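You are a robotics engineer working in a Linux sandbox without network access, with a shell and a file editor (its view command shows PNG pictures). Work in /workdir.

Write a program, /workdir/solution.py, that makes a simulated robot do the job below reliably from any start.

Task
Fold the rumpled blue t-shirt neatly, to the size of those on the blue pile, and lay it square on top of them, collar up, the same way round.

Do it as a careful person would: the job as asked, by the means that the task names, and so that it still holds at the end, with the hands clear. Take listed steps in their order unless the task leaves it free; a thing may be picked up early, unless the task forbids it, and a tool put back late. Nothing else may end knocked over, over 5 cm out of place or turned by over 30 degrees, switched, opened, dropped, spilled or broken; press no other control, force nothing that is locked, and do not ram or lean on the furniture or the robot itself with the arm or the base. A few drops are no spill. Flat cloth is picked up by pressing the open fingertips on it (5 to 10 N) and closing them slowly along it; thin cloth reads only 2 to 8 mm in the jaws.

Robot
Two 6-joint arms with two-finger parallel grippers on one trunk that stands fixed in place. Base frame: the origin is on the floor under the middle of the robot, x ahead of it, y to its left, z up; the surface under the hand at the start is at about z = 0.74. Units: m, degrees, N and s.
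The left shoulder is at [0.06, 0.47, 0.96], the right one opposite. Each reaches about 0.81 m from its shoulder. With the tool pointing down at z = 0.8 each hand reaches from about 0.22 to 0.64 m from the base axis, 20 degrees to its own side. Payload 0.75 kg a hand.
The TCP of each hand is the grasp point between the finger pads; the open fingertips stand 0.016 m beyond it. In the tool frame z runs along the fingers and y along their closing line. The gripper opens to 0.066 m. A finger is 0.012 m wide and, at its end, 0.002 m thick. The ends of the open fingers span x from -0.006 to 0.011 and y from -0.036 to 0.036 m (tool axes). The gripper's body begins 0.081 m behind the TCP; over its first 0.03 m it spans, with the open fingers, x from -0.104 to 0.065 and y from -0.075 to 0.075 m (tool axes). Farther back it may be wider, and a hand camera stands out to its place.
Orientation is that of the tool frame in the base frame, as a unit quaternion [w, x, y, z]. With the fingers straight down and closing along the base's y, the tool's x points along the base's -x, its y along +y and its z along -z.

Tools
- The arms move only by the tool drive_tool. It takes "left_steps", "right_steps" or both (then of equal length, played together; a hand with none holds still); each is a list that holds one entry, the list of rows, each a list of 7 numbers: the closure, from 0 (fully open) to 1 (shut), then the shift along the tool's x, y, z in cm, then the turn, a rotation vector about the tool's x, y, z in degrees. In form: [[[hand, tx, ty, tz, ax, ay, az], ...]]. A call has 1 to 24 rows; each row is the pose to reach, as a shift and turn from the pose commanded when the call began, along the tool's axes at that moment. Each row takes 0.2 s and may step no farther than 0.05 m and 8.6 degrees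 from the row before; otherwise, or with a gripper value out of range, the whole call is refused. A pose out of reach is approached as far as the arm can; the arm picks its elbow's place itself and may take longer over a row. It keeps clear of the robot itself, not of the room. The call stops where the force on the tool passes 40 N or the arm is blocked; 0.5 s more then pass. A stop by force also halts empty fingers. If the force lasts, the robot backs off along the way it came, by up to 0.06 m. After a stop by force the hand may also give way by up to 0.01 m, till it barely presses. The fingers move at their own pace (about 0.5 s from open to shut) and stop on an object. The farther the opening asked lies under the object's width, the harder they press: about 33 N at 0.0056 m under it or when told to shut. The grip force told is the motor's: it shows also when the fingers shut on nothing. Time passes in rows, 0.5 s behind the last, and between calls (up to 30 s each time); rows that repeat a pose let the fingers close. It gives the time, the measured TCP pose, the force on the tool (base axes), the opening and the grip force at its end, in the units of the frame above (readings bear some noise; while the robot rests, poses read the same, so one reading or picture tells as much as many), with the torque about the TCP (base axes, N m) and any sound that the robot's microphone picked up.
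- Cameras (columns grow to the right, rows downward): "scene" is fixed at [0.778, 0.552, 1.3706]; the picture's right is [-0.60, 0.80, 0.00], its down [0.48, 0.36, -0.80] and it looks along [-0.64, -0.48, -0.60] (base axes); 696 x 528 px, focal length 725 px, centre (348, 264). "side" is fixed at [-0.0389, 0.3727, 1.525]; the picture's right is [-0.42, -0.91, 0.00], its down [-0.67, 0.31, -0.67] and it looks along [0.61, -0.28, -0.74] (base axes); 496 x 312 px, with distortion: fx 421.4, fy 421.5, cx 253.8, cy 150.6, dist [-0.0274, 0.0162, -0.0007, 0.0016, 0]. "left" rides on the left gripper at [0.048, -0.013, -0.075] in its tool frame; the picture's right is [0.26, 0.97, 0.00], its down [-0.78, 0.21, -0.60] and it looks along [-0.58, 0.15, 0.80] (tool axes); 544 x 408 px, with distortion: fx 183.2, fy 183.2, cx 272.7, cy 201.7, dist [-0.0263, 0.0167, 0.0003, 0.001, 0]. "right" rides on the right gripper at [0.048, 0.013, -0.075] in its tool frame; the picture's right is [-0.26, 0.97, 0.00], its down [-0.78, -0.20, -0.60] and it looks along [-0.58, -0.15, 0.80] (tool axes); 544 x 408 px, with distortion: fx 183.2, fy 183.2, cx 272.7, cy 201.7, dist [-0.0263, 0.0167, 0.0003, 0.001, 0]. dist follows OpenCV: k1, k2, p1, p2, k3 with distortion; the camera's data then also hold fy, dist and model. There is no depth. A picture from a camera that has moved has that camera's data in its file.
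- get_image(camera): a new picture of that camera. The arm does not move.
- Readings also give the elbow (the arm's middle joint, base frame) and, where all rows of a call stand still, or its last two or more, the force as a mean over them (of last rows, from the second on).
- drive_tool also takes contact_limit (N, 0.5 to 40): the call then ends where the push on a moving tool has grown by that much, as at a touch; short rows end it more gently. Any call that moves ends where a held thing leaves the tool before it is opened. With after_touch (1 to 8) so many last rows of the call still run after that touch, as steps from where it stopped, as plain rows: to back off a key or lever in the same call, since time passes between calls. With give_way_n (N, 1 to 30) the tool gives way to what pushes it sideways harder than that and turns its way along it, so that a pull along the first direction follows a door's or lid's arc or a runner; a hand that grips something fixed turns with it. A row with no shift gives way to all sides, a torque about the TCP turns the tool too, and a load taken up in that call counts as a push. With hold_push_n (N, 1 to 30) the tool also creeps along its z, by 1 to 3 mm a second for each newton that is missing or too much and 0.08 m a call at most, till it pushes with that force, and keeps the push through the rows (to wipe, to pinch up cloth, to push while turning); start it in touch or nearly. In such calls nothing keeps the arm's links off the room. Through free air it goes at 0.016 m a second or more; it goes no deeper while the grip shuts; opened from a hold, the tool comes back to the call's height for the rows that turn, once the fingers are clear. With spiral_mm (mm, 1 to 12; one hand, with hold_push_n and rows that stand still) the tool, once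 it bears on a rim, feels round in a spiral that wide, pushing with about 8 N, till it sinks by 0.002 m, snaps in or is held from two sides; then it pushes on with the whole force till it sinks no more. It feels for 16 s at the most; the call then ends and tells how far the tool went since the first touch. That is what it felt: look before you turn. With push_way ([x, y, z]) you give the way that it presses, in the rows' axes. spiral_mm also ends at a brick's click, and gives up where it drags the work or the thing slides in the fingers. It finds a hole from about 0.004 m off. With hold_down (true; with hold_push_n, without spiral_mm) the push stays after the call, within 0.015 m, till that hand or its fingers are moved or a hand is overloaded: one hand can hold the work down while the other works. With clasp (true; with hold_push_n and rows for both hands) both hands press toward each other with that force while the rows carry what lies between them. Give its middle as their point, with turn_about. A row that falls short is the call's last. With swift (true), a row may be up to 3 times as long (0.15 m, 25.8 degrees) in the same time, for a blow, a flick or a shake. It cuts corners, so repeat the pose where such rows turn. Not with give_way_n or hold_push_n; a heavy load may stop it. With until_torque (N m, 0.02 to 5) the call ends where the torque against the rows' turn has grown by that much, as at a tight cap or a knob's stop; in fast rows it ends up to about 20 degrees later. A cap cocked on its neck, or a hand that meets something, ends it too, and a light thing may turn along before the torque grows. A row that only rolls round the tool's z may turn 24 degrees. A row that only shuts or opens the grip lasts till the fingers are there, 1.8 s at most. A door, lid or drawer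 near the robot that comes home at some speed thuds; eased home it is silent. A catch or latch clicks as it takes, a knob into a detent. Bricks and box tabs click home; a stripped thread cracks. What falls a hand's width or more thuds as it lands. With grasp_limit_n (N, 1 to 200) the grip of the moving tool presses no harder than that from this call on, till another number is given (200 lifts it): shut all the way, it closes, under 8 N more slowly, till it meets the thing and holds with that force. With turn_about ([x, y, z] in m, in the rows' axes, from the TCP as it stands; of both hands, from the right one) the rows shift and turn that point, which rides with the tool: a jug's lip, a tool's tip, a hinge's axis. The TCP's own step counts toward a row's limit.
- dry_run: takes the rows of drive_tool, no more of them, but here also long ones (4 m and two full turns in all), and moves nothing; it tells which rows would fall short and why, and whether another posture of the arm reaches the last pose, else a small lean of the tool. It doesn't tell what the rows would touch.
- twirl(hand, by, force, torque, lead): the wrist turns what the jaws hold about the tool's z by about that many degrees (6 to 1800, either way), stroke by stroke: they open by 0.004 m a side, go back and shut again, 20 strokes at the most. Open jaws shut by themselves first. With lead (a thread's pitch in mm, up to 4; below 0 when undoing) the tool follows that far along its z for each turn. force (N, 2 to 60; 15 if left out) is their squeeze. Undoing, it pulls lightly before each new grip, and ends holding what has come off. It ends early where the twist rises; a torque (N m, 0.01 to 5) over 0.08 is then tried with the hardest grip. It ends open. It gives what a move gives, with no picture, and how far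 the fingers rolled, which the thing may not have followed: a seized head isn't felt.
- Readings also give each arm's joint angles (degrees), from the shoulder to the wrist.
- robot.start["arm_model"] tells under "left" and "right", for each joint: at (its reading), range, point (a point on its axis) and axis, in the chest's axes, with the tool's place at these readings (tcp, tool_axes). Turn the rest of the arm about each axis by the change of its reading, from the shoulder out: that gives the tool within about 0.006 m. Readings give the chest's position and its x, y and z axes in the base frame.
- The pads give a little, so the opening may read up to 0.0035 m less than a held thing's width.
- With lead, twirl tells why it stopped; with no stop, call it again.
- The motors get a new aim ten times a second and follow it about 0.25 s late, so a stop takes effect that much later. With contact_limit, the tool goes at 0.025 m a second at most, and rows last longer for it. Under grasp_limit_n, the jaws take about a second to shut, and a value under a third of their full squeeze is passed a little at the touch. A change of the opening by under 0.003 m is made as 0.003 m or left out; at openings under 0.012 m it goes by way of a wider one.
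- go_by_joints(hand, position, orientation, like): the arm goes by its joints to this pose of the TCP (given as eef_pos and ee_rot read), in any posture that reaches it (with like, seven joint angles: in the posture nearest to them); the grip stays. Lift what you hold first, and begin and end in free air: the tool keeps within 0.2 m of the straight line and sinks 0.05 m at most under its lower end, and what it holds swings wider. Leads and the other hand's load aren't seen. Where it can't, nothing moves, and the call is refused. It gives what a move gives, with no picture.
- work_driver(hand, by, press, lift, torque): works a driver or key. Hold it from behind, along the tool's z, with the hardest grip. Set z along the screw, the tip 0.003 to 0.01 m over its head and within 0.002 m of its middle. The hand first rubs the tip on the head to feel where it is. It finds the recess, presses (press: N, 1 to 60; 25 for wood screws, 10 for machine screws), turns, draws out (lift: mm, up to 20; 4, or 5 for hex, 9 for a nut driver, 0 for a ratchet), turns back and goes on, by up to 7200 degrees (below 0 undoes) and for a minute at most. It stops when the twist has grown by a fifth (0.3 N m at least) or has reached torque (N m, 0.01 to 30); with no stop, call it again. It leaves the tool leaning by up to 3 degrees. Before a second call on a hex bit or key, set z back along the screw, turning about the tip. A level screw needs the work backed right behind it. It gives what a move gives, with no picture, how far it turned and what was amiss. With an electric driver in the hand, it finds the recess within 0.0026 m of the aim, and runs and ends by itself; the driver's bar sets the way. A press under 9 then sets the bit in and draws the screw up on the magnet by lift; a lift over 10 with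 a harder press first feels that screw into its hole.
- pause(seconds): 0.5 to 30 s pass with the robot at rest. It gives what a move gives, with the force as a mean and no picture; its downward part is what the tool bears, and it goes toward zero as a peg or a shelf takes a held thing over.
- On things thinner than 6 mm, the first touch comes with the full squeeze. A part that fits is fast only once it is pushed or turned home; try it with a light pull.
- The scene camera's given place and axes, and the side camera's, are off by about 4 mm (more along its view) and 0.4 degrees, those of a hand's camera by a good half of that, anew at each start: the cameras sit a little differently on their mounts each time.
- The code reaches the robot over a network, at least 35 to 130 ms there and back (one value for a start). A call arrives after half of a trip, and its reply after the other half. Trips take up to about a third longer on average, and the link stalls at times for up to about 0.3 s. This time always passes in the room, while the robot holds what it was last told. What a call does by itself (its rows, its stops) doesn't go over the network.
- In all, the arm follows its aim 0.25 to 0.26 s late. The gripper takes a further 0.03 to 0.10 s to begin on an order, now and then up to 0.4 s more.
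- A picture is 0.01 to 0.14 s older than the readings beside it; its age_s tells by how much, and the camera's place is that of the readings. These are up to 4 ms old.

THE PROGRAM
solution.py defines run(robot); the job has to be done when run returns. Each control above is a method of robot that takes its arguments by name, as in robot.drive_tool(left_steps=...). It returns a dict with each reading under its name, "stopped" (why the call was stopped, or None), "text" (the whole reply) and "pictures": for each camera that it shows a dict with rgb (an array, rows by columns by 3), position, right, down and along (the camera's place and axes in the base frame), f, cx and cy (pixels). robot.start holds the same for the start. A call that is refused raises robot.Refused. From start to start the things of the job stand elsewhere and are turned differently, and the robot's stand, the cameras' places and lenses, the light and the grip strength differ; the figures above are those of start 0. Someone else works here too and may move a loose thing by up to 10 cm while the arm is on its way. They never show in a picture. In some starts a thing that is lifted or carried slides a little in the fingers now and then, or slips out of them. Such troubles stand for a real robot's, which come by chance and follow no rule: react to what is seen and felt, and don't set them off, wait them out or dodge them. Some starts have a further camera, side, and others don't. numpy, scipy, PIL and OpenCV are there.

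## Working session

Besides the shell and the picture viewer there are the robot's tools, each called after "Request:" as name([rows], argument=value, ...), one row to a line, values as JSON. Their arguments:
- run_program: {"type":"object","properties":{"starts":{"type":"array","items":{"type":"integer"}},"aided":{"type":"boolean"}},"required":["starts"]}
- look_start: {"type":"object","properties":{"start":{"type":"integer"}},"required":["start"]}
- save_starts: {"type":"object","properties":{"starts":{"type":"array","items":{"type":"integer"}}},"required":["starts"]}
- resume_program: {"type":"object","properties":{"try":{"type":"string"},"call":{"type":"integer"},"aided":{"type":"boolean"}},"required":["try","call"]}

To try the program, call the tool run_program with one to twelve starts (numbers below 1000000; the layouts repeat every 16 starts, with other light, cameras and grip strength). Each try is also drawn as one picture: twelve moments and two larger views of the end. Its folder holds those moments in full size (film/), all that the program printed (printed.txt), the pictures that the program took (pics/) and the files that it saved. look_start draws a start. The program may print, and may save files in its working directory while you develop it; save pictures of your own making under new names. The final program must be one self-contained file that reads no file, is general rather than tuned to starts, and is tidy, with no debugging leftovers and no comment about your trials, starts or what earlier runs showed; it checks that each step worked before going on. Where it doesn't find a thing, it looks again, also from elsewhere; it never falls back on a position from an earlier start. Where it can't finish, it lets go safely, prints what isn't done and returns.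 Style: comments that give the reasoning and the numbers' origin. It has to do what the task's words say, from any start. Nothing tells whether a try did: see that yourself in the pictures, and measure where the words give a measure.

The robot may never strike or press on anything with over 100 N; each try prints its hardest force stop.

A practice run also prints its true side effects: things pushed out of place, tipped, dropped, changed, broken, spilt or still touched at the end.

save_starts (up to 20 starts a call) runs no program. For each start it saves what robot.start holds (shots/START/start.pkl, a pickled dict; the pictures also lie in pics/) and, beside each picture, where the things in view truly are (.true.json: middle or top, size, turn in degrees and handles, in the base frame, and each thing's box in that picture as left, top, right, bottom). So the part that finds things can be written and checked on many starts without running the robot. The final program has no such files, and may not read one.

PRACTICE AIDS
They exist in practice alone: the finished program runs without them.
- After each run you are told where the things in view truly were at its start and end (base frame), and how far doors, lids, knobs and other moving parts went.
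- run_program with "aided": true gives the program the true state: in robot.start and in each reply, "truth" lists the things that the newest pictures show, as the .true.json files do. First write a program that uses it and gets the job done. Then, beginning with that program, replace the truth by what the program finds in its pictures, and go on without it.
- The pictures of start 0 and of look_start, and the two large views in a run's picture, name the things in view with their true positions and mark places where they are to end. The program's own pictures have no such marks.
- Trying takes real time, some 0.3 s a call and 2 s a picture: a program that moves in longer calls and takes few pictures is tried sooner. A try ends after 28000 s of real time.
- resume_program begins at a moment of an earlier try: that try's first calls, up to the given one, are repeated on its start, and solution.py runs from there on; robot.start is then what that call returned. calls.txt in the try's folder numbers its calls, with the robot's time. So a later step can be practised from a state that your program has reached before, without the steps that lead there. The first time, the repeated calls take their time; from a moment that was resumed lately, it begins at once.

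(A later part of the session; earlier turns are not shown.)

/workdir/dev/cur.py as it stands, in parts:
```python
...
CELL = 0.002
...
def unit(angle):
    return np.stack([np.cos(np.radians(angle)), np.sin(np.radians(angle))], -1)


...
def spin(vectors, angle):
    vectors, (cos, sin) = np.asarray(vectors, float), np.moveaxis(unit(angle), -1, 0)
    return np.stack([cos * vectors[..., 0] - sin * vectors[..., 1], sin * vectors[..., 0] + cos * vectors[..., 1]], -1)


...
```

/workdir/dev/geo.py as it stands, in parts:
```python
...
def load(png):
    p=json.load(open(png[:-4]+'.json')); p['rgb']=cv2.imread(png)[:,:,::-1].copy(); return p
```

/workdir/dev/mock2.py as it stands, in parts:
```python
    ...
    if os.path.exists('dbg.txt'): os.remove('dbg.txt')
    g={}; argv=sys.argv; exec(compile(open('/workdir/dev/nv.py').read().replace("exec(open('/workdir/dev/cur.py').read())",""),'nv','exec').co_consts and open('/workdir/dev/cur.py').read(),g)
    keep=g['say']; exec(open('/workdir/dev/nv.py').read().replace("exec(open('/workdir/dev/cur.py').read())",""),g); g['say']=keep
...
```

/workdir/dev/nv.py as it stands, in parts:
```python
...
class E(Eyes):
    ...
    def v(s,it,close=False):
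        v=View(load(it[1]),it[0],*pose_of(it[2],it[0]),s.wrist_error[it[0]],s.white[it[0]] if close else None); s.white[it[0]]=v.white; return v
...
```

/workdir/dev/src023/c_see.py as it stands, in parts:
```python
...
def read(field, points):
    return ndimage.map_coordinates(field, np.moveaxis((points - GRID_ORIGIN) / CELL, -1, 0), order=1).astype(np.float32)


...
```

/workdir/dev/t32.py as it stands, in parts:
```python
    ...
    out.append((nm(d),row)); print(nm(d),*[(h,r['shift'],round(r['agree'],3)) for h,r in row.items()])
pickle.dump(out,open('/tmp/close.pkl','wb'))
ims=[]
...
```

View /workdir/dev/v.png

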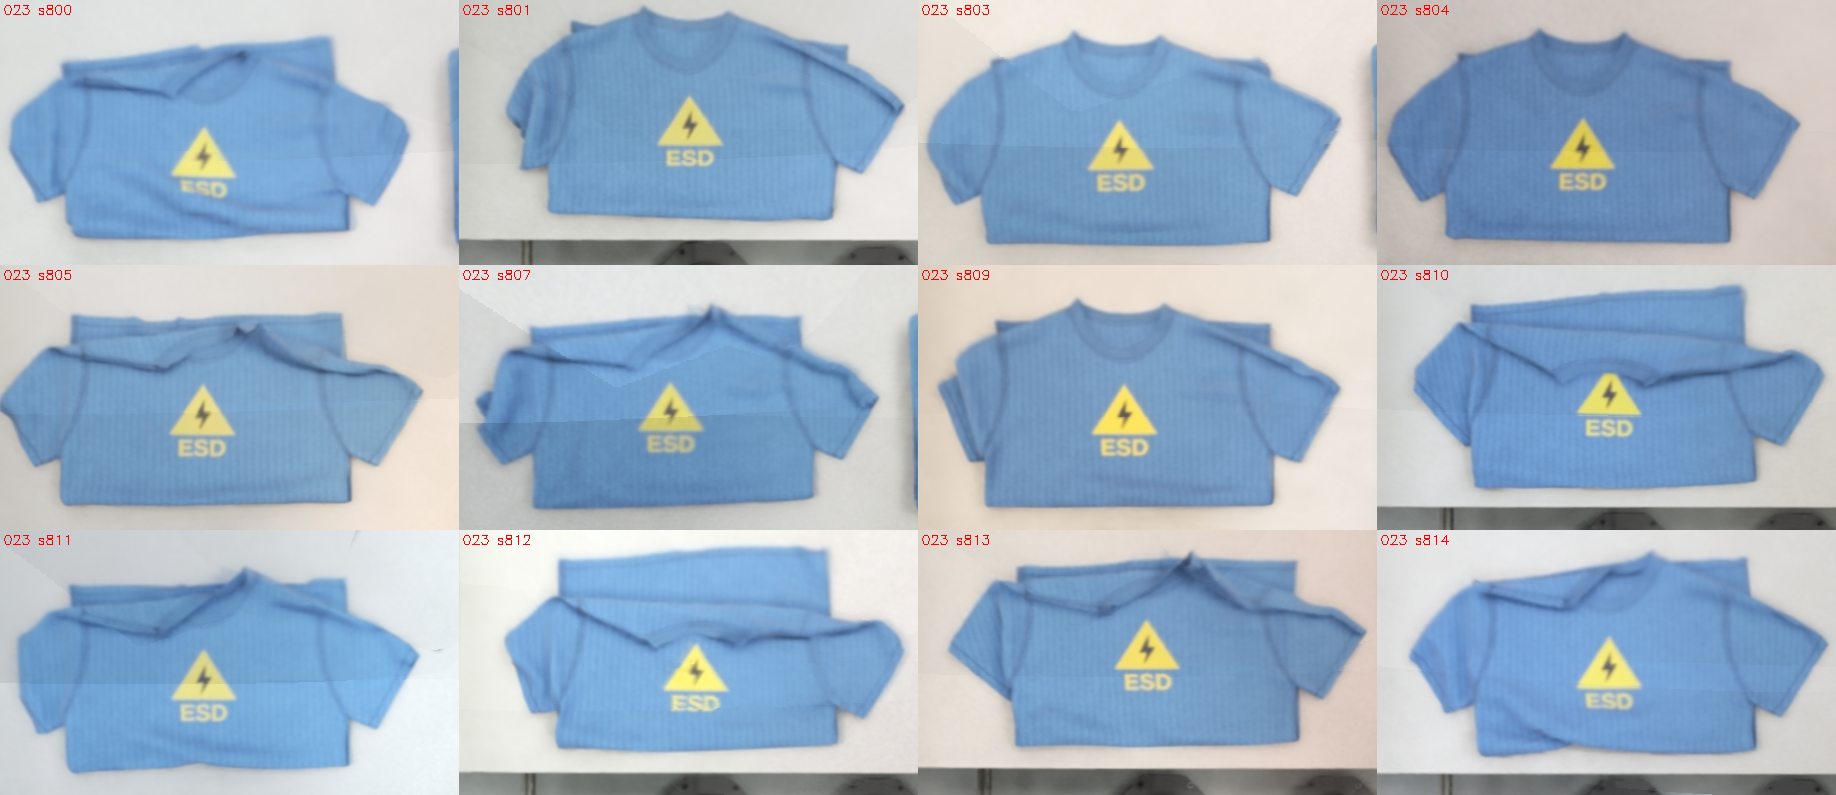

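View /workdir/dev/v2.png

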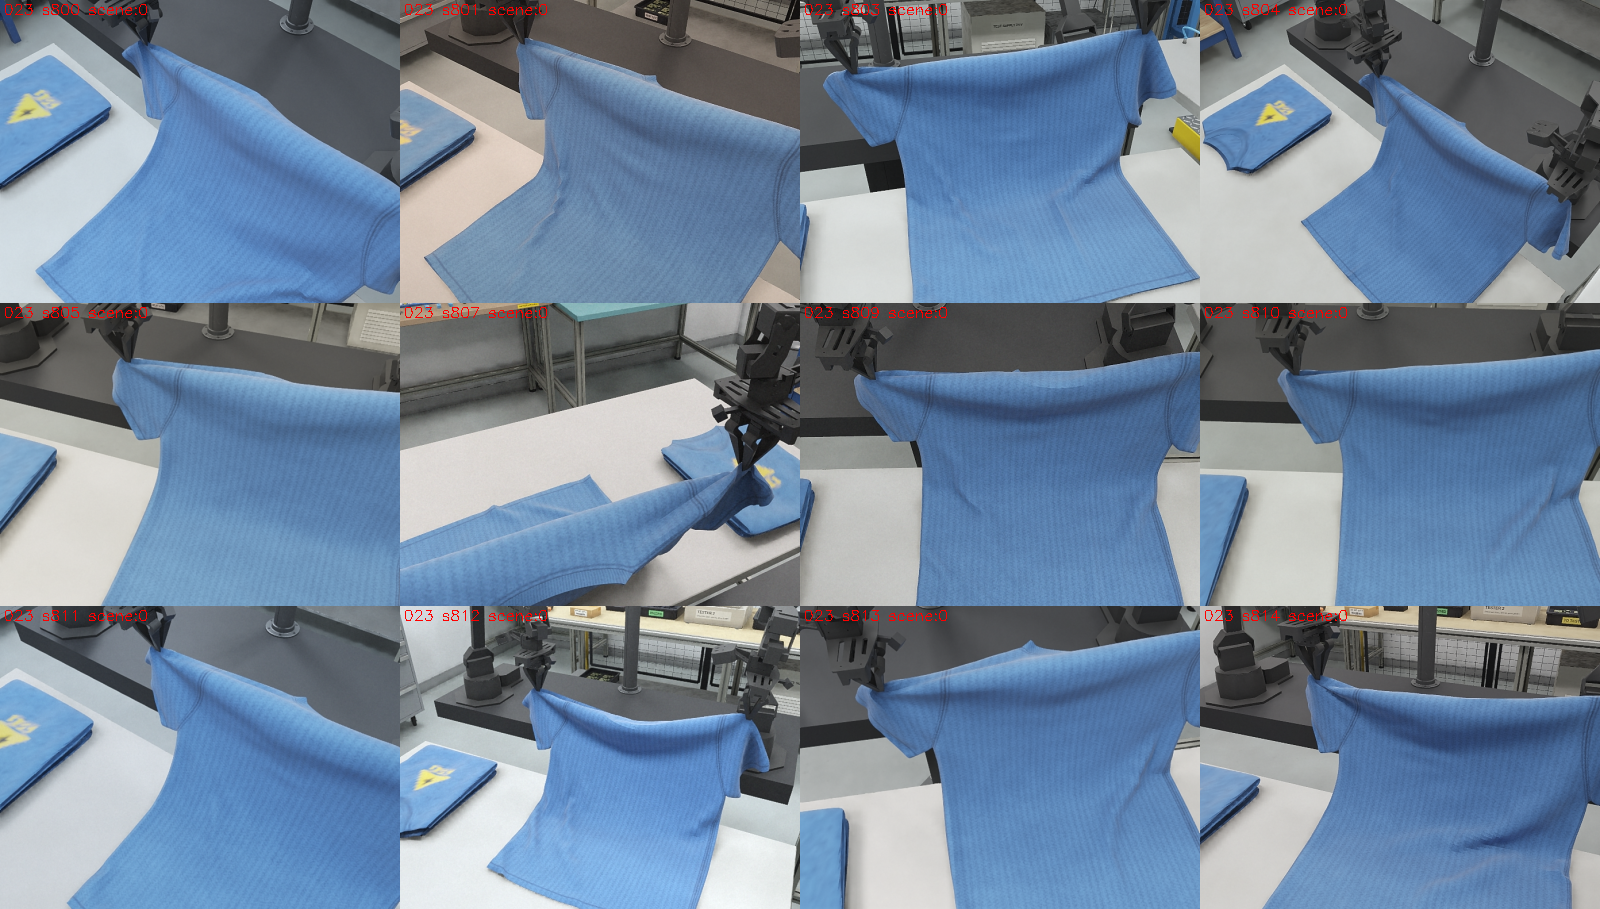

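```bash
cd /workdir; cat > dev/t34.py <<'E'
import re,glob,sys,numpy as np
np.set_printoptions(precision=3,suppress=True,linewidth=200)
R=[]
for d in sorted(g for r in sys.argv[1].split(',') for g in glob.glob(f'runs/{r}_*')):
    t=open(d+'/dbg.txt').read()
    if 'laid on' not in t or 'SETB' in t: continue
    n=re.findall(r'neckline \[ *(\S+) +(\S+) *\] (\S+) (\S+)',t)[-1]; h=re.search(r'half: fold (\S+).*out (\S+)',t)
    m=re.search(r'marks (\S+) \[ *(\S+) +(\S+) *\] \[ *(\S+) +(\S+) *\] (\S+)',t); p=re.search(r'pinch right \[.*?\] shift \[ *(\S+) +(\S+) *\] agree (\S+)',t); pl=re.search(r'pinch left \[.*?\] shift \[ *(\S+) +(\S+) *\] agree (\S+)',t)
    pk=re.findall(r'pack foot \[ *(\S+) +(\S+) *\] (\S+) \S+ width (\S+) collar \[ *(\S+) +(\S+) *\] (\S+) clear (\S+) hem (\S+)',t)[-1]
    sh=re.search(r'shut t=.*\n    l \[ *(\S+) +(\S+) .*w(\S+) .*\n    r \[ *(\S+) +(\S+) .*w(\S+)',t)
    rel=re.findall(r'spread_out t=.*\n    l \[ *(\S+) +(\S+) +(\S+) *\].*\n    r \[ *(\S+) +(\S+) +(\S+) *\]',t)
    front=float(rel[-2][3]) 
    ed=[float(r[0]) for r in rel]
    edge=min(ed)+0.03
    row=[edge,float(n[0]),float(n[0])-edge,float(n[1]),float(n[2]),float(h[2]),float(m[6]),float(p[1]),float(p[2]),float(sh[6]),float(pk[4]),float(pk[5]),float(pk[6]),float(pk[8])]
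    R.append(row); print(d[5:],np.array(row))
print('edge nx nx-edge ny nang out dist shx shy wR | L mid ang hem')
R=np.array(R); print('corr with hem',np.corrcoef(R.T)[-1]); print('corr with L',np.corrcoef(R.T)[-4])
E
python dev/t34.py 023; python dev/t34.py 022;  python dev/t34.py 021
```

```text
023_start800 [  0.245   0.519   0.274  -0.106 -87.5     0.235   0.532  -0.006   0.004   0.005   0.346  -0.01   -3.      0.015]
023_start801 [  0.299   0.603   0.304  -0.097 -78.5     0.235   0.54   -0.002  -0.002   0.004   0.36    0.016   2.     -0.024]
023_start803 [  0.243   0.538   0.295  -0.109 -86.5     0.235   0.544  -0.002  -0.004   0.005   0.364   0.021   2.     -0.03 ]
023_start804 [  0.25    0.552   0.302  -0.102 -85.      0.235   0.537  -0.004  -0.002   0.003   0.362   0.024   2.5    -0.027]
023_start805 [  0.248   0.536   0.288  -0.106 -85.      0.235   0.543  -0.006  -0.      0.005   0.359   0.004   0.     -0.008]
023_start807 [  0.243   0.546   0.303  -0.1   -87.      0.235   0.533  -0.006   0.002   0.006   0.361   0.008   1.     -0.025]
023_start809 [  0.248   0.54    0.292  -0.101 -86.      0.235   0.536  -0.002  -0.004   0.005   0.357   0.01    0.     -0.015]
023_start810 [  0.297   0.543   0.246  -0.107 -83.      0.225   0.54   -0.004   0.002   0.002   0.371  -0.01   -1.     -0.037]
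023_start811 [  0.247   0.532   0.285  -0.118 -86.      0.235   0.538  -0.006   0.004   0.007   0.355   0.006  -0.5    -0.004]
023_start812 [  0.293   0.541   0.248  -0.107 -85.      0.23    0.526  -0.      0.002   0.008   0.341  -0.002  -1.      0.024]
023_start813 [  0.302   0.591   0.289  -0.097 -82.      0.235   0.544  -0.006  -0.004   0.007   0.369   0.01    0.     -0.036]
023_start814 [  0.292   0.569   0.277  -0.095 -81.5     0.235   0.535  -0.002  -0.      0.006   0.363   0.001  -1.     -0.011]
edge nx nx-edge ny nang out dist shx shy wR | L mid ang hem
corr with hem [-0.141 -0.476 -0.414 -0.325 -0.348  0.042 -0.736  0.178  0.571  0.555 -0.952 -0.484 -0.612  1.   ]
corr with L [ 0.227  0.45   0.266  0.323  0.404 -0.102  0.765 -0.225 -0.478 -0.514  1.     0.308  0.432 -0.952]
022_start704 [  0.247   0.532   0.285  -0.088 -85.5     0.235   0.531  -0.004   0.004   0.007   0.34   -0.013  -4.5     0.019]
022_start706 [  0.245   0.54    0.295  -0.087 -86.5     0.235   0.541  -0.004  -0.      0.002   0.361   0.004  -1.     -0.009]
022_start707 [  0.242   0.534   0.292  -0.087 -87.      0.235   0.545  -0.002  -0.004   0.003   0.373   0.013   2.5    -0.032]
022_start708 [  0.25    0.547   0.297  -0.085 -85.5     0.235   0.545  -0.004  -0.008   0.003   0.355   0.008   0.     -0.015]
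022_start710 [  0.243   0.532   0.289  -0.091 -88.      0.235   0.532  -0.004   0.006   0.002   0.347   0.014   0.     -0.003]
022_start712 [  0.244   0.506   0.262  -0.098 -87.5     0.225   0.535  -0.     -0.      0.006   0.339  -0.004  -2.      0.031]
022_start714 [  0.293   0.572   0.279  -0.09  -85.      0.235   0.537  -0.004   0.006   0.007   0.346  -0.02   -4.      0.027]
022_start717 [  0.297   0.593   0.296  -0.074 -79.5     0.235   0.542  -0.004  -0.004   0.004   0.359   0.01    0.5    -0.003]
022_start718 [  0.295   0.573   0.278  -0.069 -83.      0.235   0.536  -0.002  -0.002   0.004   0.344  -0.01   -3.5     0.023]
022_start719 [  0.248   0.541   0.293  -0.099 -86.5     0.235   0.531  -0.002   0.002   0.007   0.341   0.01   -0.5     0.015]
edge nx nx-edge ny nang out dist shx shy wR | L mid ang hem
corr with hem [ 0.346  0.003 -0.752 -0.157  0.075 -0.435 -0.713  0.314  0.538  0.807 -0.898 -0.753 -0.841  1.   ]
corr with L [-0.073  0.189  0.598  0.3    0.117  0.363  0.854 -0.233 -0.553 -0.721  1.     0.535  0.743 -0.898]Traceback (most recent call last):
  File "/workdir/dev/t34.py", line 9, in <module>
    pk=re.findall(r'pack foot \[ *(\S+) +(\S+) *\] (\S+) \S+ width (\S+) collar \[ *(\S+) +(\S+) *\] (\S+) clear (\S+) hem (\S+)',t)[-1]
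       ~~~~~~~~~~~~~~~~~~~~~~~~~~~~~~~~~~~~~~~~~~~~~~~~~~~~~~~~~~~~~~~~~~~~~~~~~~~~~~~~~~~~~~~~~~~~~~~~~~~~~~~~~~~~~~~~~~~~~~~~~~~~~^^^^
IndexError: list index out of range
```

```bash
cd /workdir; cat >> dev/t34.py <<'E'
if ',' in sys.argv[1]:
    run=np.r_[np.zeros(10),np.ones(len(R)-10)]; e=np.clip(0.295-R[:,2],-0.008,0.04)
    F={'e':e,'dist':R[:,6]-0.538,'shy':R[:,8],'wR':R[:,9]-0.005,'edge':R[:,0]-0.26}
    for keep in (np.ones(len(R),bool),~((R[:,2]<0.25)&(R[:,-1]<0))):
      for names in ([],['e'],['dist'],['wR'],['e','dist'],['e','wR'],['dist','wR'],['e','dist','wR'],['e','edge'],['e','dist','edge'],['e','shy']):
        A=np.c_[np.ones(len(R)),run,*[F[n] for n in names]][keep]
        out=[]
        for col in (-1,-2):
            c=np.linalg.lstsq(A,R[keep,col],rcond=None)[0]; r=R[keep,col]-A@c; out+=[c,round(float(np.sqrt((r**2).sum()/(len(r)-len(c)))),4)]
        print(names,*out)
E
python dev/t34.py 022,023 | tail -22
```

```text
[] [ 0.005 -0.02 ] 0.0199 [-1.25   1.333] 1.8979
['e'] [-0.001 -0.021  0.759] 0.0171 [ -0.564   1.478 -81.657] 1.5249
['dist'] [ 0.004 -0.021 -2.669] 0.0141 [ -1.163   1.362 174.425] 1.6886
['wR'] [ 0.009 -0.026  7.381] 0.015 [  -1.501    1.747 -501.386] 1.7019
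['e', 'dist'] [ 0.001 -0.021  0.427 -2.213] 0.0132 [ -0.643   1.467 -66.071 103.909] 1.4693
['e', 'wR'] [ 0.004 -0.026  0.532  6.176] 0.0133 [  -0.843    1.74   -68.998 -345.111] 1.4297
['dist', 'wR'] [ 0.007 -0.024 -1.906  4.691] 0.0121 [  -1.355    1.627  120.551 -331.238] 1.6408
['e', 'dist', 'wR'] [ 0.004 -0.025  0.363 -1.576  4.333] 0.0113 [  -0.831    1.677  -62.121   64.198 -270.075] 1.4371
['e', 'edge'] [-0.001 -0.021  0.806 -0.086] 0.0174 [ -0.576   1.494 -80.114  -2.794] 1.5651
['e', 'dist', 'edge'] [ 0.001 -0.021  0.419 -2.224  0.011] 0.0136 [ -0.681   1.511 -60.717 111.545  -7.623] 1.4995
['e', 'shy'] [ 0.001 -0.021  0.549  2.026] 0.0159 [  -0.724    1.413  -62.577 -184.386] 1.41
[] [ 0.005 -0.018] 0.0198 [-1.25   1.432] 1.9298
['e'] [-0.005 -0.017  1.214] 0.0122 [ -0.449   1.342 -95.384] 1.5199
['dist'] [ 0.004 -0.019 -2.593] 0.014 [ -1.159   1.506 182.2  ] 1.6919
['wR'] [ 0.009 -0.027  7.537] 0.0154 [  -1.59     2.199 -680.815] 1.581
['e', 'dist'] [-0.003 -0.018  0.877 -1.514] 0.0101 [ -0.571   1.397 -75.546  89.176] 1.4997
['e', 'wR'] [-0.001 -0.021  0.972  2.968] 0.0119 [  -0.895    1.795  -64.674 -376.688] 1.4696
['dist', 'wR'] [ 0.007 -0.024 -1.915  4.581] 0.0124 [  -1.456    2.059  105.467 -518.016] 1.5343
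['e', 'dist', 'wR'] [-0.001 -0.02   0.753 -1.393  1.844] 0.0101 [  -0.923    1.771  -54.017   68.016 -321.812] 1.4764
['e', 'edge'] [-0.005 -0.017  1.218 -0.012] 0.0126 [ -0.465   1.365 -93.237  -5.143] 1.5584
['e', 'dist', 'edge'] [-0.003 -0.018  0.854 -1.546  0.038] 0.0104 [ -0.606   1.439 -70.541  96.213  -8.241] 1.5309
['e', 'shy'] [-0.003 -0.017  1.011  1.797] 0.0106 [  -0.618    1.296  -75.293 -178.088] 1.4098
```

```bash
cd /workdir; O=dev/v.png python dev/t32.py 022,023 >/dev/null; cat > dev/t35.py <<'E'
import pickle,numpy as np,cv2,re
np.set_printoptions(precision=3,suppress=True,linewidth=200)
exec(open('/workdir/dev/cur.py').read())
droop={800:.008,801:-.008,803:0,804:-.005,805:.012,807:.032,810:-.012,811:.025,812:0,813:.025,704:-.003,706:.007,708:.05,710:.003,712:.003,714:.003,717:.012,718:.01,719:.018}
ims=[]
for name,row in pickle.load(open('/tmp/close.pkl','rb')):
    r=row['right']; s=int(name[-3:]); a=r['plan']['seams']; b=r['close']['seams']
    g=np.exp(-np.sum((CELL*np.mgrid[-45:46,-45:46])**2,0)/(2*0.05**2)).astype(np.float32)
    B=np.maximum(b[30:121,30:121],0)*g; A=np.maximum(a[20:131,20:131],0)
    sc=cv2.matchTemplate(A,B,cv2.TM_CCOEFF_NORMED); c=np.unravel_index(np.argmax(sc),sc.shape); sh=-CELL*(np.array(c)-10)
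    ap=r['shift'] if s<800 else unit(-41)*np.clip(r['shift']@unit(-41),-.01,.01)
    print(name,'edge',spin(r['shift'],21),'seam',spin(sh,21),round(float(sc.max()),2),'left-over lateral %.3f'%spin(sh-ap,21)[1],'droop',droop.get(s))
    im=np.dstack([np.clip(a,0,1),np.clip(b,0,1),np.clip(b,0,1)])[::-1,::-1]*255; im=cv2.resize(im.astype(np.uint8),None,fx=2,fy=2); cv2.putText(im,name,(3,14),0,0.5,(255,255,0),1); cv2.circle(im,(150,150),3,(255,255,0),-1); ims.append(im)
while len(ims)%6: ims.append(0*ims[0])
cv2.imwrite('/workdir/dev/v2.png',np.vstack([np.hstack(ims[i:i+6]) for i in range(0,len(ims),6)])[:,:,::-1])
E
python dev/t35.py
```

```text
022 s704 edge [0.003 0.008] seam [0.002 0.018] 0.29 left-over lateral 0.010 droop -0.003
022 s706 edge [0.    0.011] seam [ 0.004 -0.   ] 0.3 left-over lateral -0.011 droop 0.007
022 s707 edge [0.006 0.007] seam [ 0.002 -0.012] 0.37 left-over lateral -0.019 droop None
022 s708 edge [-0.009 -0.033] seam [0.01  0.012] 0.27 left-over lateral 0.046 droop 0.05
022 s710 edge [-0.007  0.019] seam [-0.015  0.016] 0.18 left-over lateral -0.003 droop 0.003
022 s712 edge [ 0.011 -0.002] seam [0.008 0.018] 0.4 left-over lateral 0.020 droop 0.003
022 s714 edge [0.008 0.001] seam [0.004 0.019] 0.39 left-over lateral 0.018 droop 0.003
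022 s717 edge [-0.006 -0.   ] seam [-0.005  0.018] 0.33 left-over lateral 0.018 droop 0.012
022 s718 edge [0.006 0.   ] seam [-0.018 -0.003] 0.19 left-over lateral -0.003 droop 0.01
022 s719 edge [-0.007  0.002] seam [-0.016 -0.004] 0.21 left-over lateral -0.005 droop 0.018
023 s800 edge [0.003 0.01 ] seam [-0.006  0.01 ] 0.3 left-over lateral 0.010 droop 0.008
023 s801 edge [-0.008 -0.024] seam [-0.004 -0.001] 0.16 left-over lateral -0.001 droop -0.008
023 s803 edge [ 0. -0.] seam [-0.014  0.003] 0.12 left-over lateral 0.003 droop 0
023 s804 edge [-0.002 -0.001] seam [ 0.    -0.006] 0.21 left-over lateral -0.007 droop -0.005
023 s805 edge [-0.006 -0.002] seam [0.015 0.01 ] 0.25 left-over lateral 0.009 droop 0.012
023 s807 edge [0.001 0.009] seam [0.004 0.019] 0.32 left-over lateral 0.018 droop 0.032
023 s809 edge [-0.    -0.022] seam [ 0.008 -0.005] 0.37 left-over lateral -0.003 droop None
023 s810 edge [0.015 0.006] seam [0.002 0.018] 0.15 left-over lateral 0.021 droop -0.012
023 s811 edge [-0.011  0.013] seam [-0.009  0.018] 0.27 left-over lateral 0.015 droop 0.025
023 s812 edge [0.013 0.001] seam [0.011 0.021] 0.36 left-over lateral 0.025 droop 0
023 s813 edge [ 0.001 -0.004] seam [-0.014 -0.02 ] 0.18 left-over lateral -0.019 droop 0.025
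023 s814 edge [ 0.008 -0.005] seam [-0.003  0.02 ] 0.17 left-over lateral 0.023 droop None
```

View /workdir/dev/v2.png

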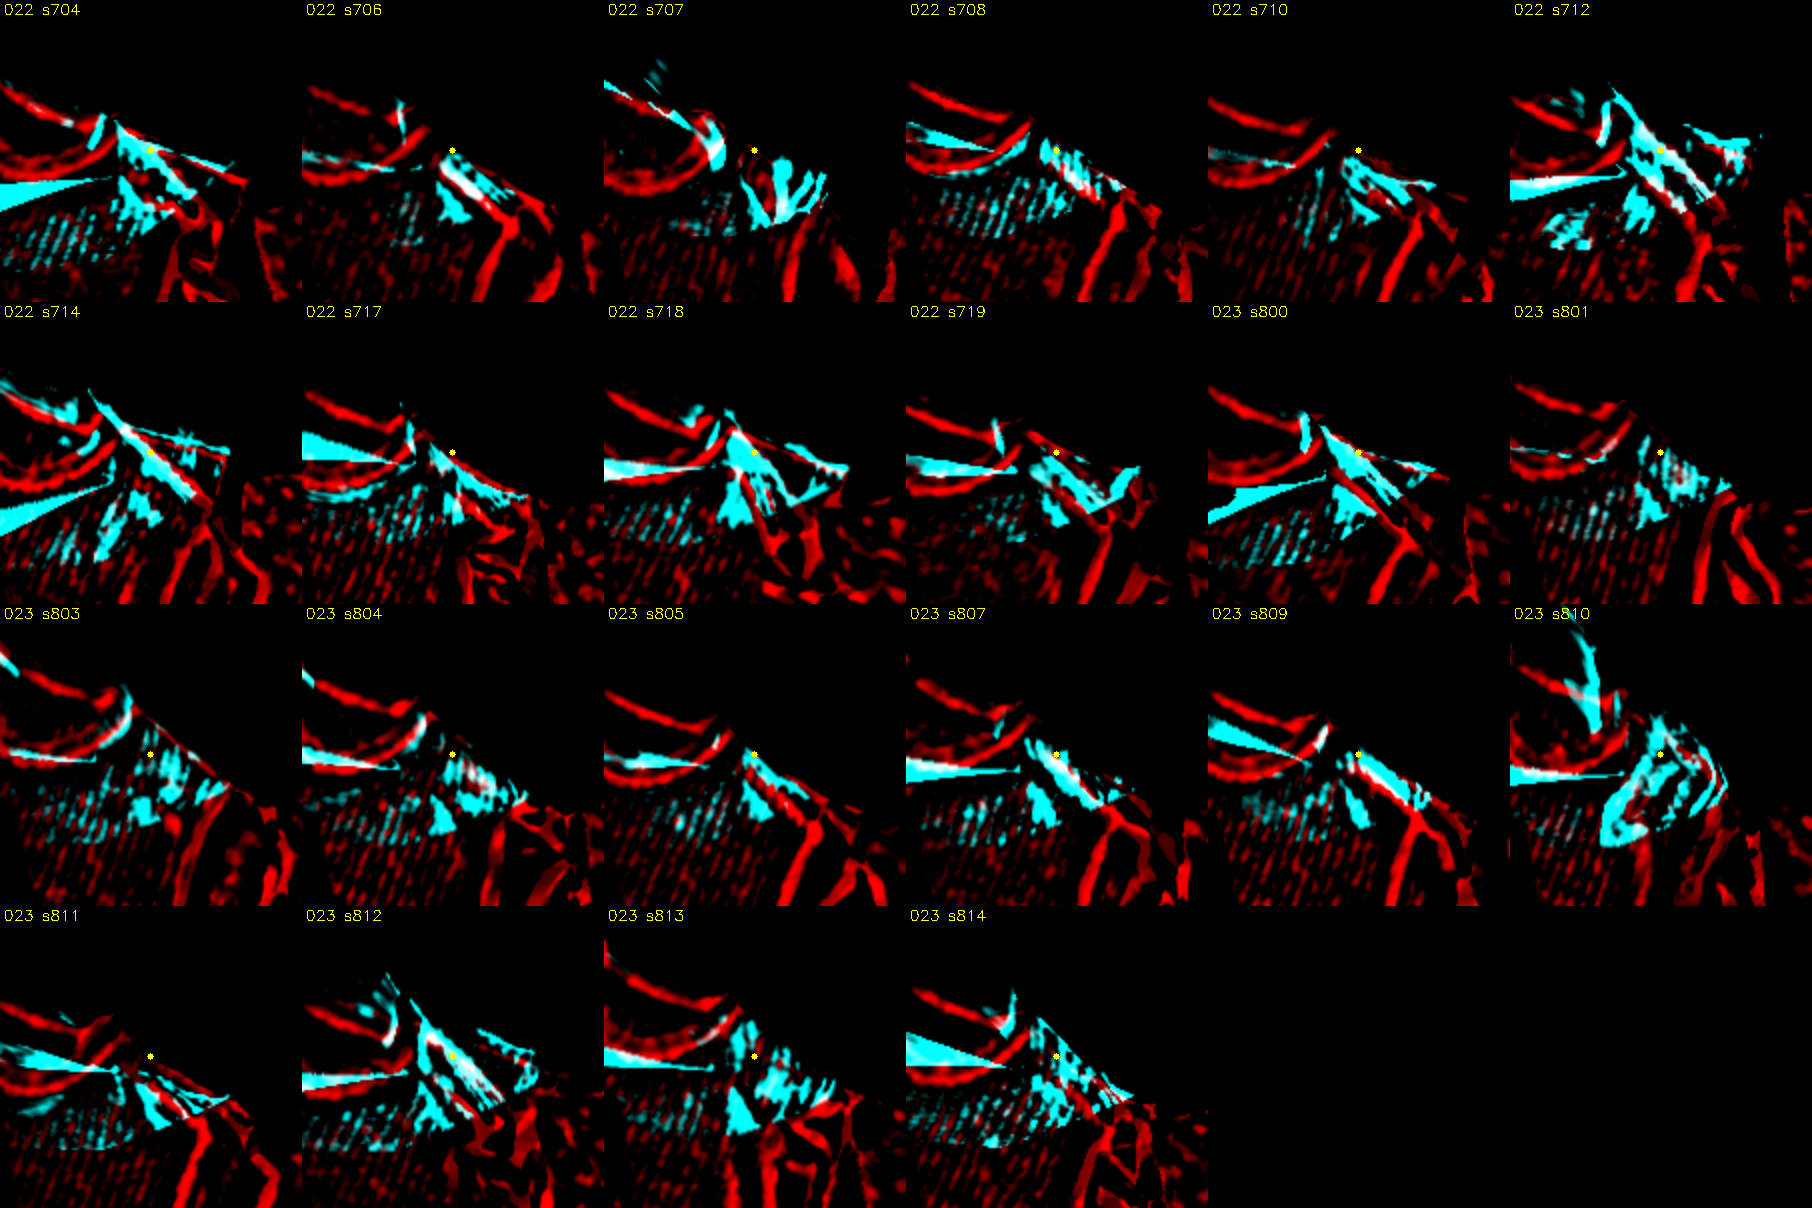

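```bash
cd /workdir; P=1 python dev/stk.py 023 4; python - <<'E'
import cv2
im=cv2.imread('/workdir/dev/v.png'); cv2.imwrite('/workdir/dev/v.png',cv2.resize(im,None,fx=0.75,fy=0.75,interpolation=cv2.INTER_AREA))
E
for s in 810 814 812; do awk '/hang_by_foot t=/{exit} {a[NR]=$0} END{for(i=NR-16;i<=NR;i++)print a[i]}' runs/023_start$s/dbg.txt | grep -E "^pinch|shut|w0.00" | cut -c1-100; grep -A2 "hang_by_foot t=" runs/023_start$s/dbg.txt | grep -v '^--' | cut -c1-90 | paste - - - | cut -c1-220; done
```

```text
pinch left [0.33 0.42] shift [ 0.002 -0.002] agree 0.99115443
pinch right [0.338 0.015] shift [-0.     0.004] agree 0.99690896
[133 shut t=213.8 real=1944]  
    l [0.334 0.418 0.744] off [ 4. -0. -2.] F[ 1. -0. 11.] w0.0067 
    r [0.341 0.024 0.746] off [-1.  1. -7.] F[-3. -4. 10.] w0.0046 
[134 hang_by_foot t=215.4 real=1997]  	    l [0.326 0.419 0.804] off [-8.  1.  1.] F[ 0.  1. -8.] w0.0029 	    r [0.336 0.014 0.788] off [ -5. -10. -18.] F[-2. -2. -5.] w0.002 
[135 hang_by_foot t=216.2 real=2018] go_by_joints 	    l [0.334 0.417 0.804] off [-1. -0.  0.] F[-1. -1.  5.] w0.0029 	    r [0.336 0.014 0.789] off [ -5. -10. -17.] F[-0. -2. -5.] w0.002 
[136 hang_by_foot t=217.0 real=2041] go_by_joints 	    l [0.334 0.417 0.803] off [-1. -0. -0.] F[ 0. -0.  5.] w0.0029 	    r [0.338 0.019 0.789] off [ -2.  -5. -18.] F[ 7. 12.  0.] w0.002 
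[137 hang_by_foot t=222.0 real=2200]  	    l [0.798 0.244 1.142] off [ -1.  -1. -18.] F[-20.   9.  -4.] w0.0029 	    r [ 0.645 -0.147  1.146] off [ -3.   3. -14.] F[-14.  -7.  -8.] w0.002 
[139 hang_by_foot t=223.3 real=2231]  	    l [0.799 0.243 1.094] off [  0.  -2. -16.] F[-23.   7.  -5.] w0.0029 	    r [ 0.647 -0.148  1.103] off [-1.  3. -7.] F[-5. -2. -1.] w0.002 
[140 hang_by_foot t=224.8 real=2269]  	    l [0.752 0.259 1.021] off [  3.  -7. -45.] F[11. -4. -3.] w0.0026 	    r [ 0.598 -0.133  1.049] off [-1.  1. -8.] F[-7. -3. -3.] w0.002 
[141 hang_by_foot t=227.3 real=2338]  	    l [0.602 0.321 0.95 ] off [-0. -5. -5.] F[-8.  0. -0.] w0.0026 	    r [ 0.452 -0.078  0.916] off [-2. -2. -7.] F[-15. -14.  -5.] w0.002 
[142 hang_by_foot t=229.6 real=2402]  	    l [0.46  0.376 0.779] off [ -4.  -1. -16.] F[11. -4. -4.] w0.0026 	    r [ 0.318 -0.022  0.791] off [ 3. -4. -6.] F[5. 7. 2.] w0.002 
[143 hang_by_foot t=230.6 real=2424]  	    l [0.449 0.376 0.766] off [ -4.   1. -10.] F[ 9. -2. -3.] w0.0026 	    r [ 0.302 -0.011  0.765] off [ 4. -3. -1.] F[2. 3. 3.] w0.002 
pinch left [0.324 0.414] shift [-0.    -0.004] agree 0.98821235
pinch right [0.332 0.012] shift [ 0.004 -0.   ] agree 0.9953883
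[117 shut t=189.9 real=1850]  
    l [0.326 0.41  0.744] off [2. 0. 1.] F[ 2. -3. 11.] w0.0036 
    r [0.34  0.016 0.744] off [ 0.  1. -5.] F[-2. -5.  9.] w0.004 
[118 hang_by_foot t=191.1 real=1891]  	    l [0.318 0.413 0.807] off [-8.  3.  4.] F[-1. -1. -8.] w0.0032 	    r [0.333 0.007 0.783] off [ -7.  -9. -21.] F[-1. -3. -7.] w0.0036 
[119 hang_by_foot t=191.9 real=1910] go_by_joints 	    l [0.318 0.413 0.808] off [-8.  3.  5.] F[-1. -1. -8.] w0.0032 	    r [0.336 0.01  0.783] off [ -4.  -6. -21.] F[ 8. 13. -1.] w0.0036 
[120 hang_by_foot t=192.8 real=1933] go_by_joints 	    l [0.324 0.411 0.803] off [-2.  1. -0.] F[-2.  0.  4.] w0.0032 	    r [0.336 0.01  0.783] off [ -4.  -6. -21.] F[ 8. 14. -1.] w0.0036 
[121 hang_by_foot t=197.7 real=2085]  	    l [0.797 0.246 1.142] off [ -0.  -5. -18.] F[-19.   6.  -3.] w0.0032 	    r [ 0.642 -0.146  1.148] off [ -1.   3. -12.] F[-18.  -8. -10.] w0.0036 
[123 hang_by_foot t=199.1 real=2123]  	    l [0.795 0.245 1.103] off [-2. -6. -7.] F[ 1. -1.  3.] w0.0032 	    r [ 0.642 -0.147  1.1  ] off [ -1.   2. -10.] F[-16.  -8.  -8.] w0.0036 
[124 hang_by_foot t=200.4 real=2158]  	    l [0.75  0.268 1.019] off [  0.  -8. -38.] F[-5.  0. -6.] w0.0032 	    r [ 0.595 -0.131  1.055] off [ 1.  1. -5.] F[4. 3. 3.] w0.0036 
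[125 hang_by_foot t=203.0 real=2233]  	    l [0.6   0.33  0.943] off [ -2.  -4. -11.] F[-21.   4.  -6.] w0.0032 	    r [ 0.449 -0.076  0.914] off [ 0. -1. -6.] F[-17. -15.  -5.] w0.0036 
[126 hang_by_foot t=205.4 real=2310]  	    l [0.456 0.381 0.786] off [ -8.  -1. -15.] F[10. -5. -4.] w0.0032 	    r [ 0.31  -0.021  0.787] off [-0. -3. -9.] F[4. 8. 0.] w0.0036 
[127 hang_by_foot t=206.4 real=2332]  	    l [0.454 0.382 0.774] off [-1.  1. -0.] F[ 3. -2.  3.] w0.0032 	    r [ 0.298 -0.011  0.766] off [ 1. -3. -3.] F[-0. -2.  4.] w0.0036 
pinch left [0.338 0.42 ] shift [-0.002 -0.004] agree 0.9519506
pinch right [0.342 0.014] shift [-0.     0.002] agree 0.988599
[125 shut t=191.8 real=1717]  
    l [0.34  0.416 0.744] off [5. 0. 0.] F[ 4.  2. 11.] w0.0034 
    r [0.346 0.021 0.745] off [ 3. -3. -9.] F[ -7. -13.   9.] w0.0041 
[126 hang_by_foot t=192.9 real=1756]  	    l [0.331 0.418 0.804] off [-10.   2.   0.] F[-2. -1. -6.] w0.0034 	    r [0.339 0.01  0.782] off [ -7. -10. -22.] F[-2. -2. -6.] w0.004 
[127 hang_by_foot t=193.7 real=1776] go_by_joints 	    l [0.331 0.418 0.805] off [-9.  2.  1.] F[-1. -0. -8.] w0.0034 	    r [0.342 0.013 0.783] off [ -5.  -7. -22.] F[ 5.  9. -1.] w0.004 
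[128 hang_by_foot t=194.5 real=1795] go_by_joints 	    l [0.337 0.417 0.804] off [-3.  1. -1.] F[-2. -1.  4.] w0.0034 	    r [0.342 0.015 0.783] off [ -4.  -6. -22.] F[ 5. 10. -2.] w0.004 
[129 hang_by_foot t=199.3 real=1941]  	    l [0.798 0.239 1.141] off [  0.  -9. -19.] F[-23.   4.  -5.] w0.0032 	    r [ 0.642 -0.141  1.146] off [ -4.   8. -14.] F[-16.  -6. -10.] w0.0041 
[131 hang_by_foot t=200.6 real=1975]  	    l [0.795 0.239 1.101] off [-2. -9. -9.] F[ 4. -4.  3.] w0.0032 	    r [ 0.643 -0.143  1.098] off [ -3.   6. -12.] F[-18.  -8. -10.] w0.0041 
[132 hang_by_foot t=201.9 real=2012]  	    l [0.75  0.263 1.014] off [ -1. -14. -45.] F[-2. -2. -7.] w0.0032 	    r [ 0.598 -0.132  1.056] off [-0.  4. -6.] F[4. 4. 3.] w0.004 
[133 hang_by_foot t=204.3 real=2085]  	    l [0.602 0.327 0.949] off [-3. -9. -6.] F[-7. -2. -2.] w0.0032 	    r [ 0.451 -0.08   0.916] off [-1. -1. -5.] F[-10.  -8.  -3.] w0.004 
[134 hang_by_foot t=206.6 real=2170]  	    l [0.459 0.382 0.78 ] off [ -6.  -2. -17.] F[11. -5. -5.] w0.0032 	    r [ 0.314 -0.021  0.79 ] off [ 1. -3. -5.] F[4. 7. 2.] w0.004 
[135 hang_by_foot t=207.6 real=2201]  	    l [0.451 0.38  0.768] off [-3.  1. -8.] F[ 7. -2. -0.] w0.0032 	    r [ 0.299 -0.011  0.763] off [ 1. -3. -2.] F[2. 2. 4.] w0.004 
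```

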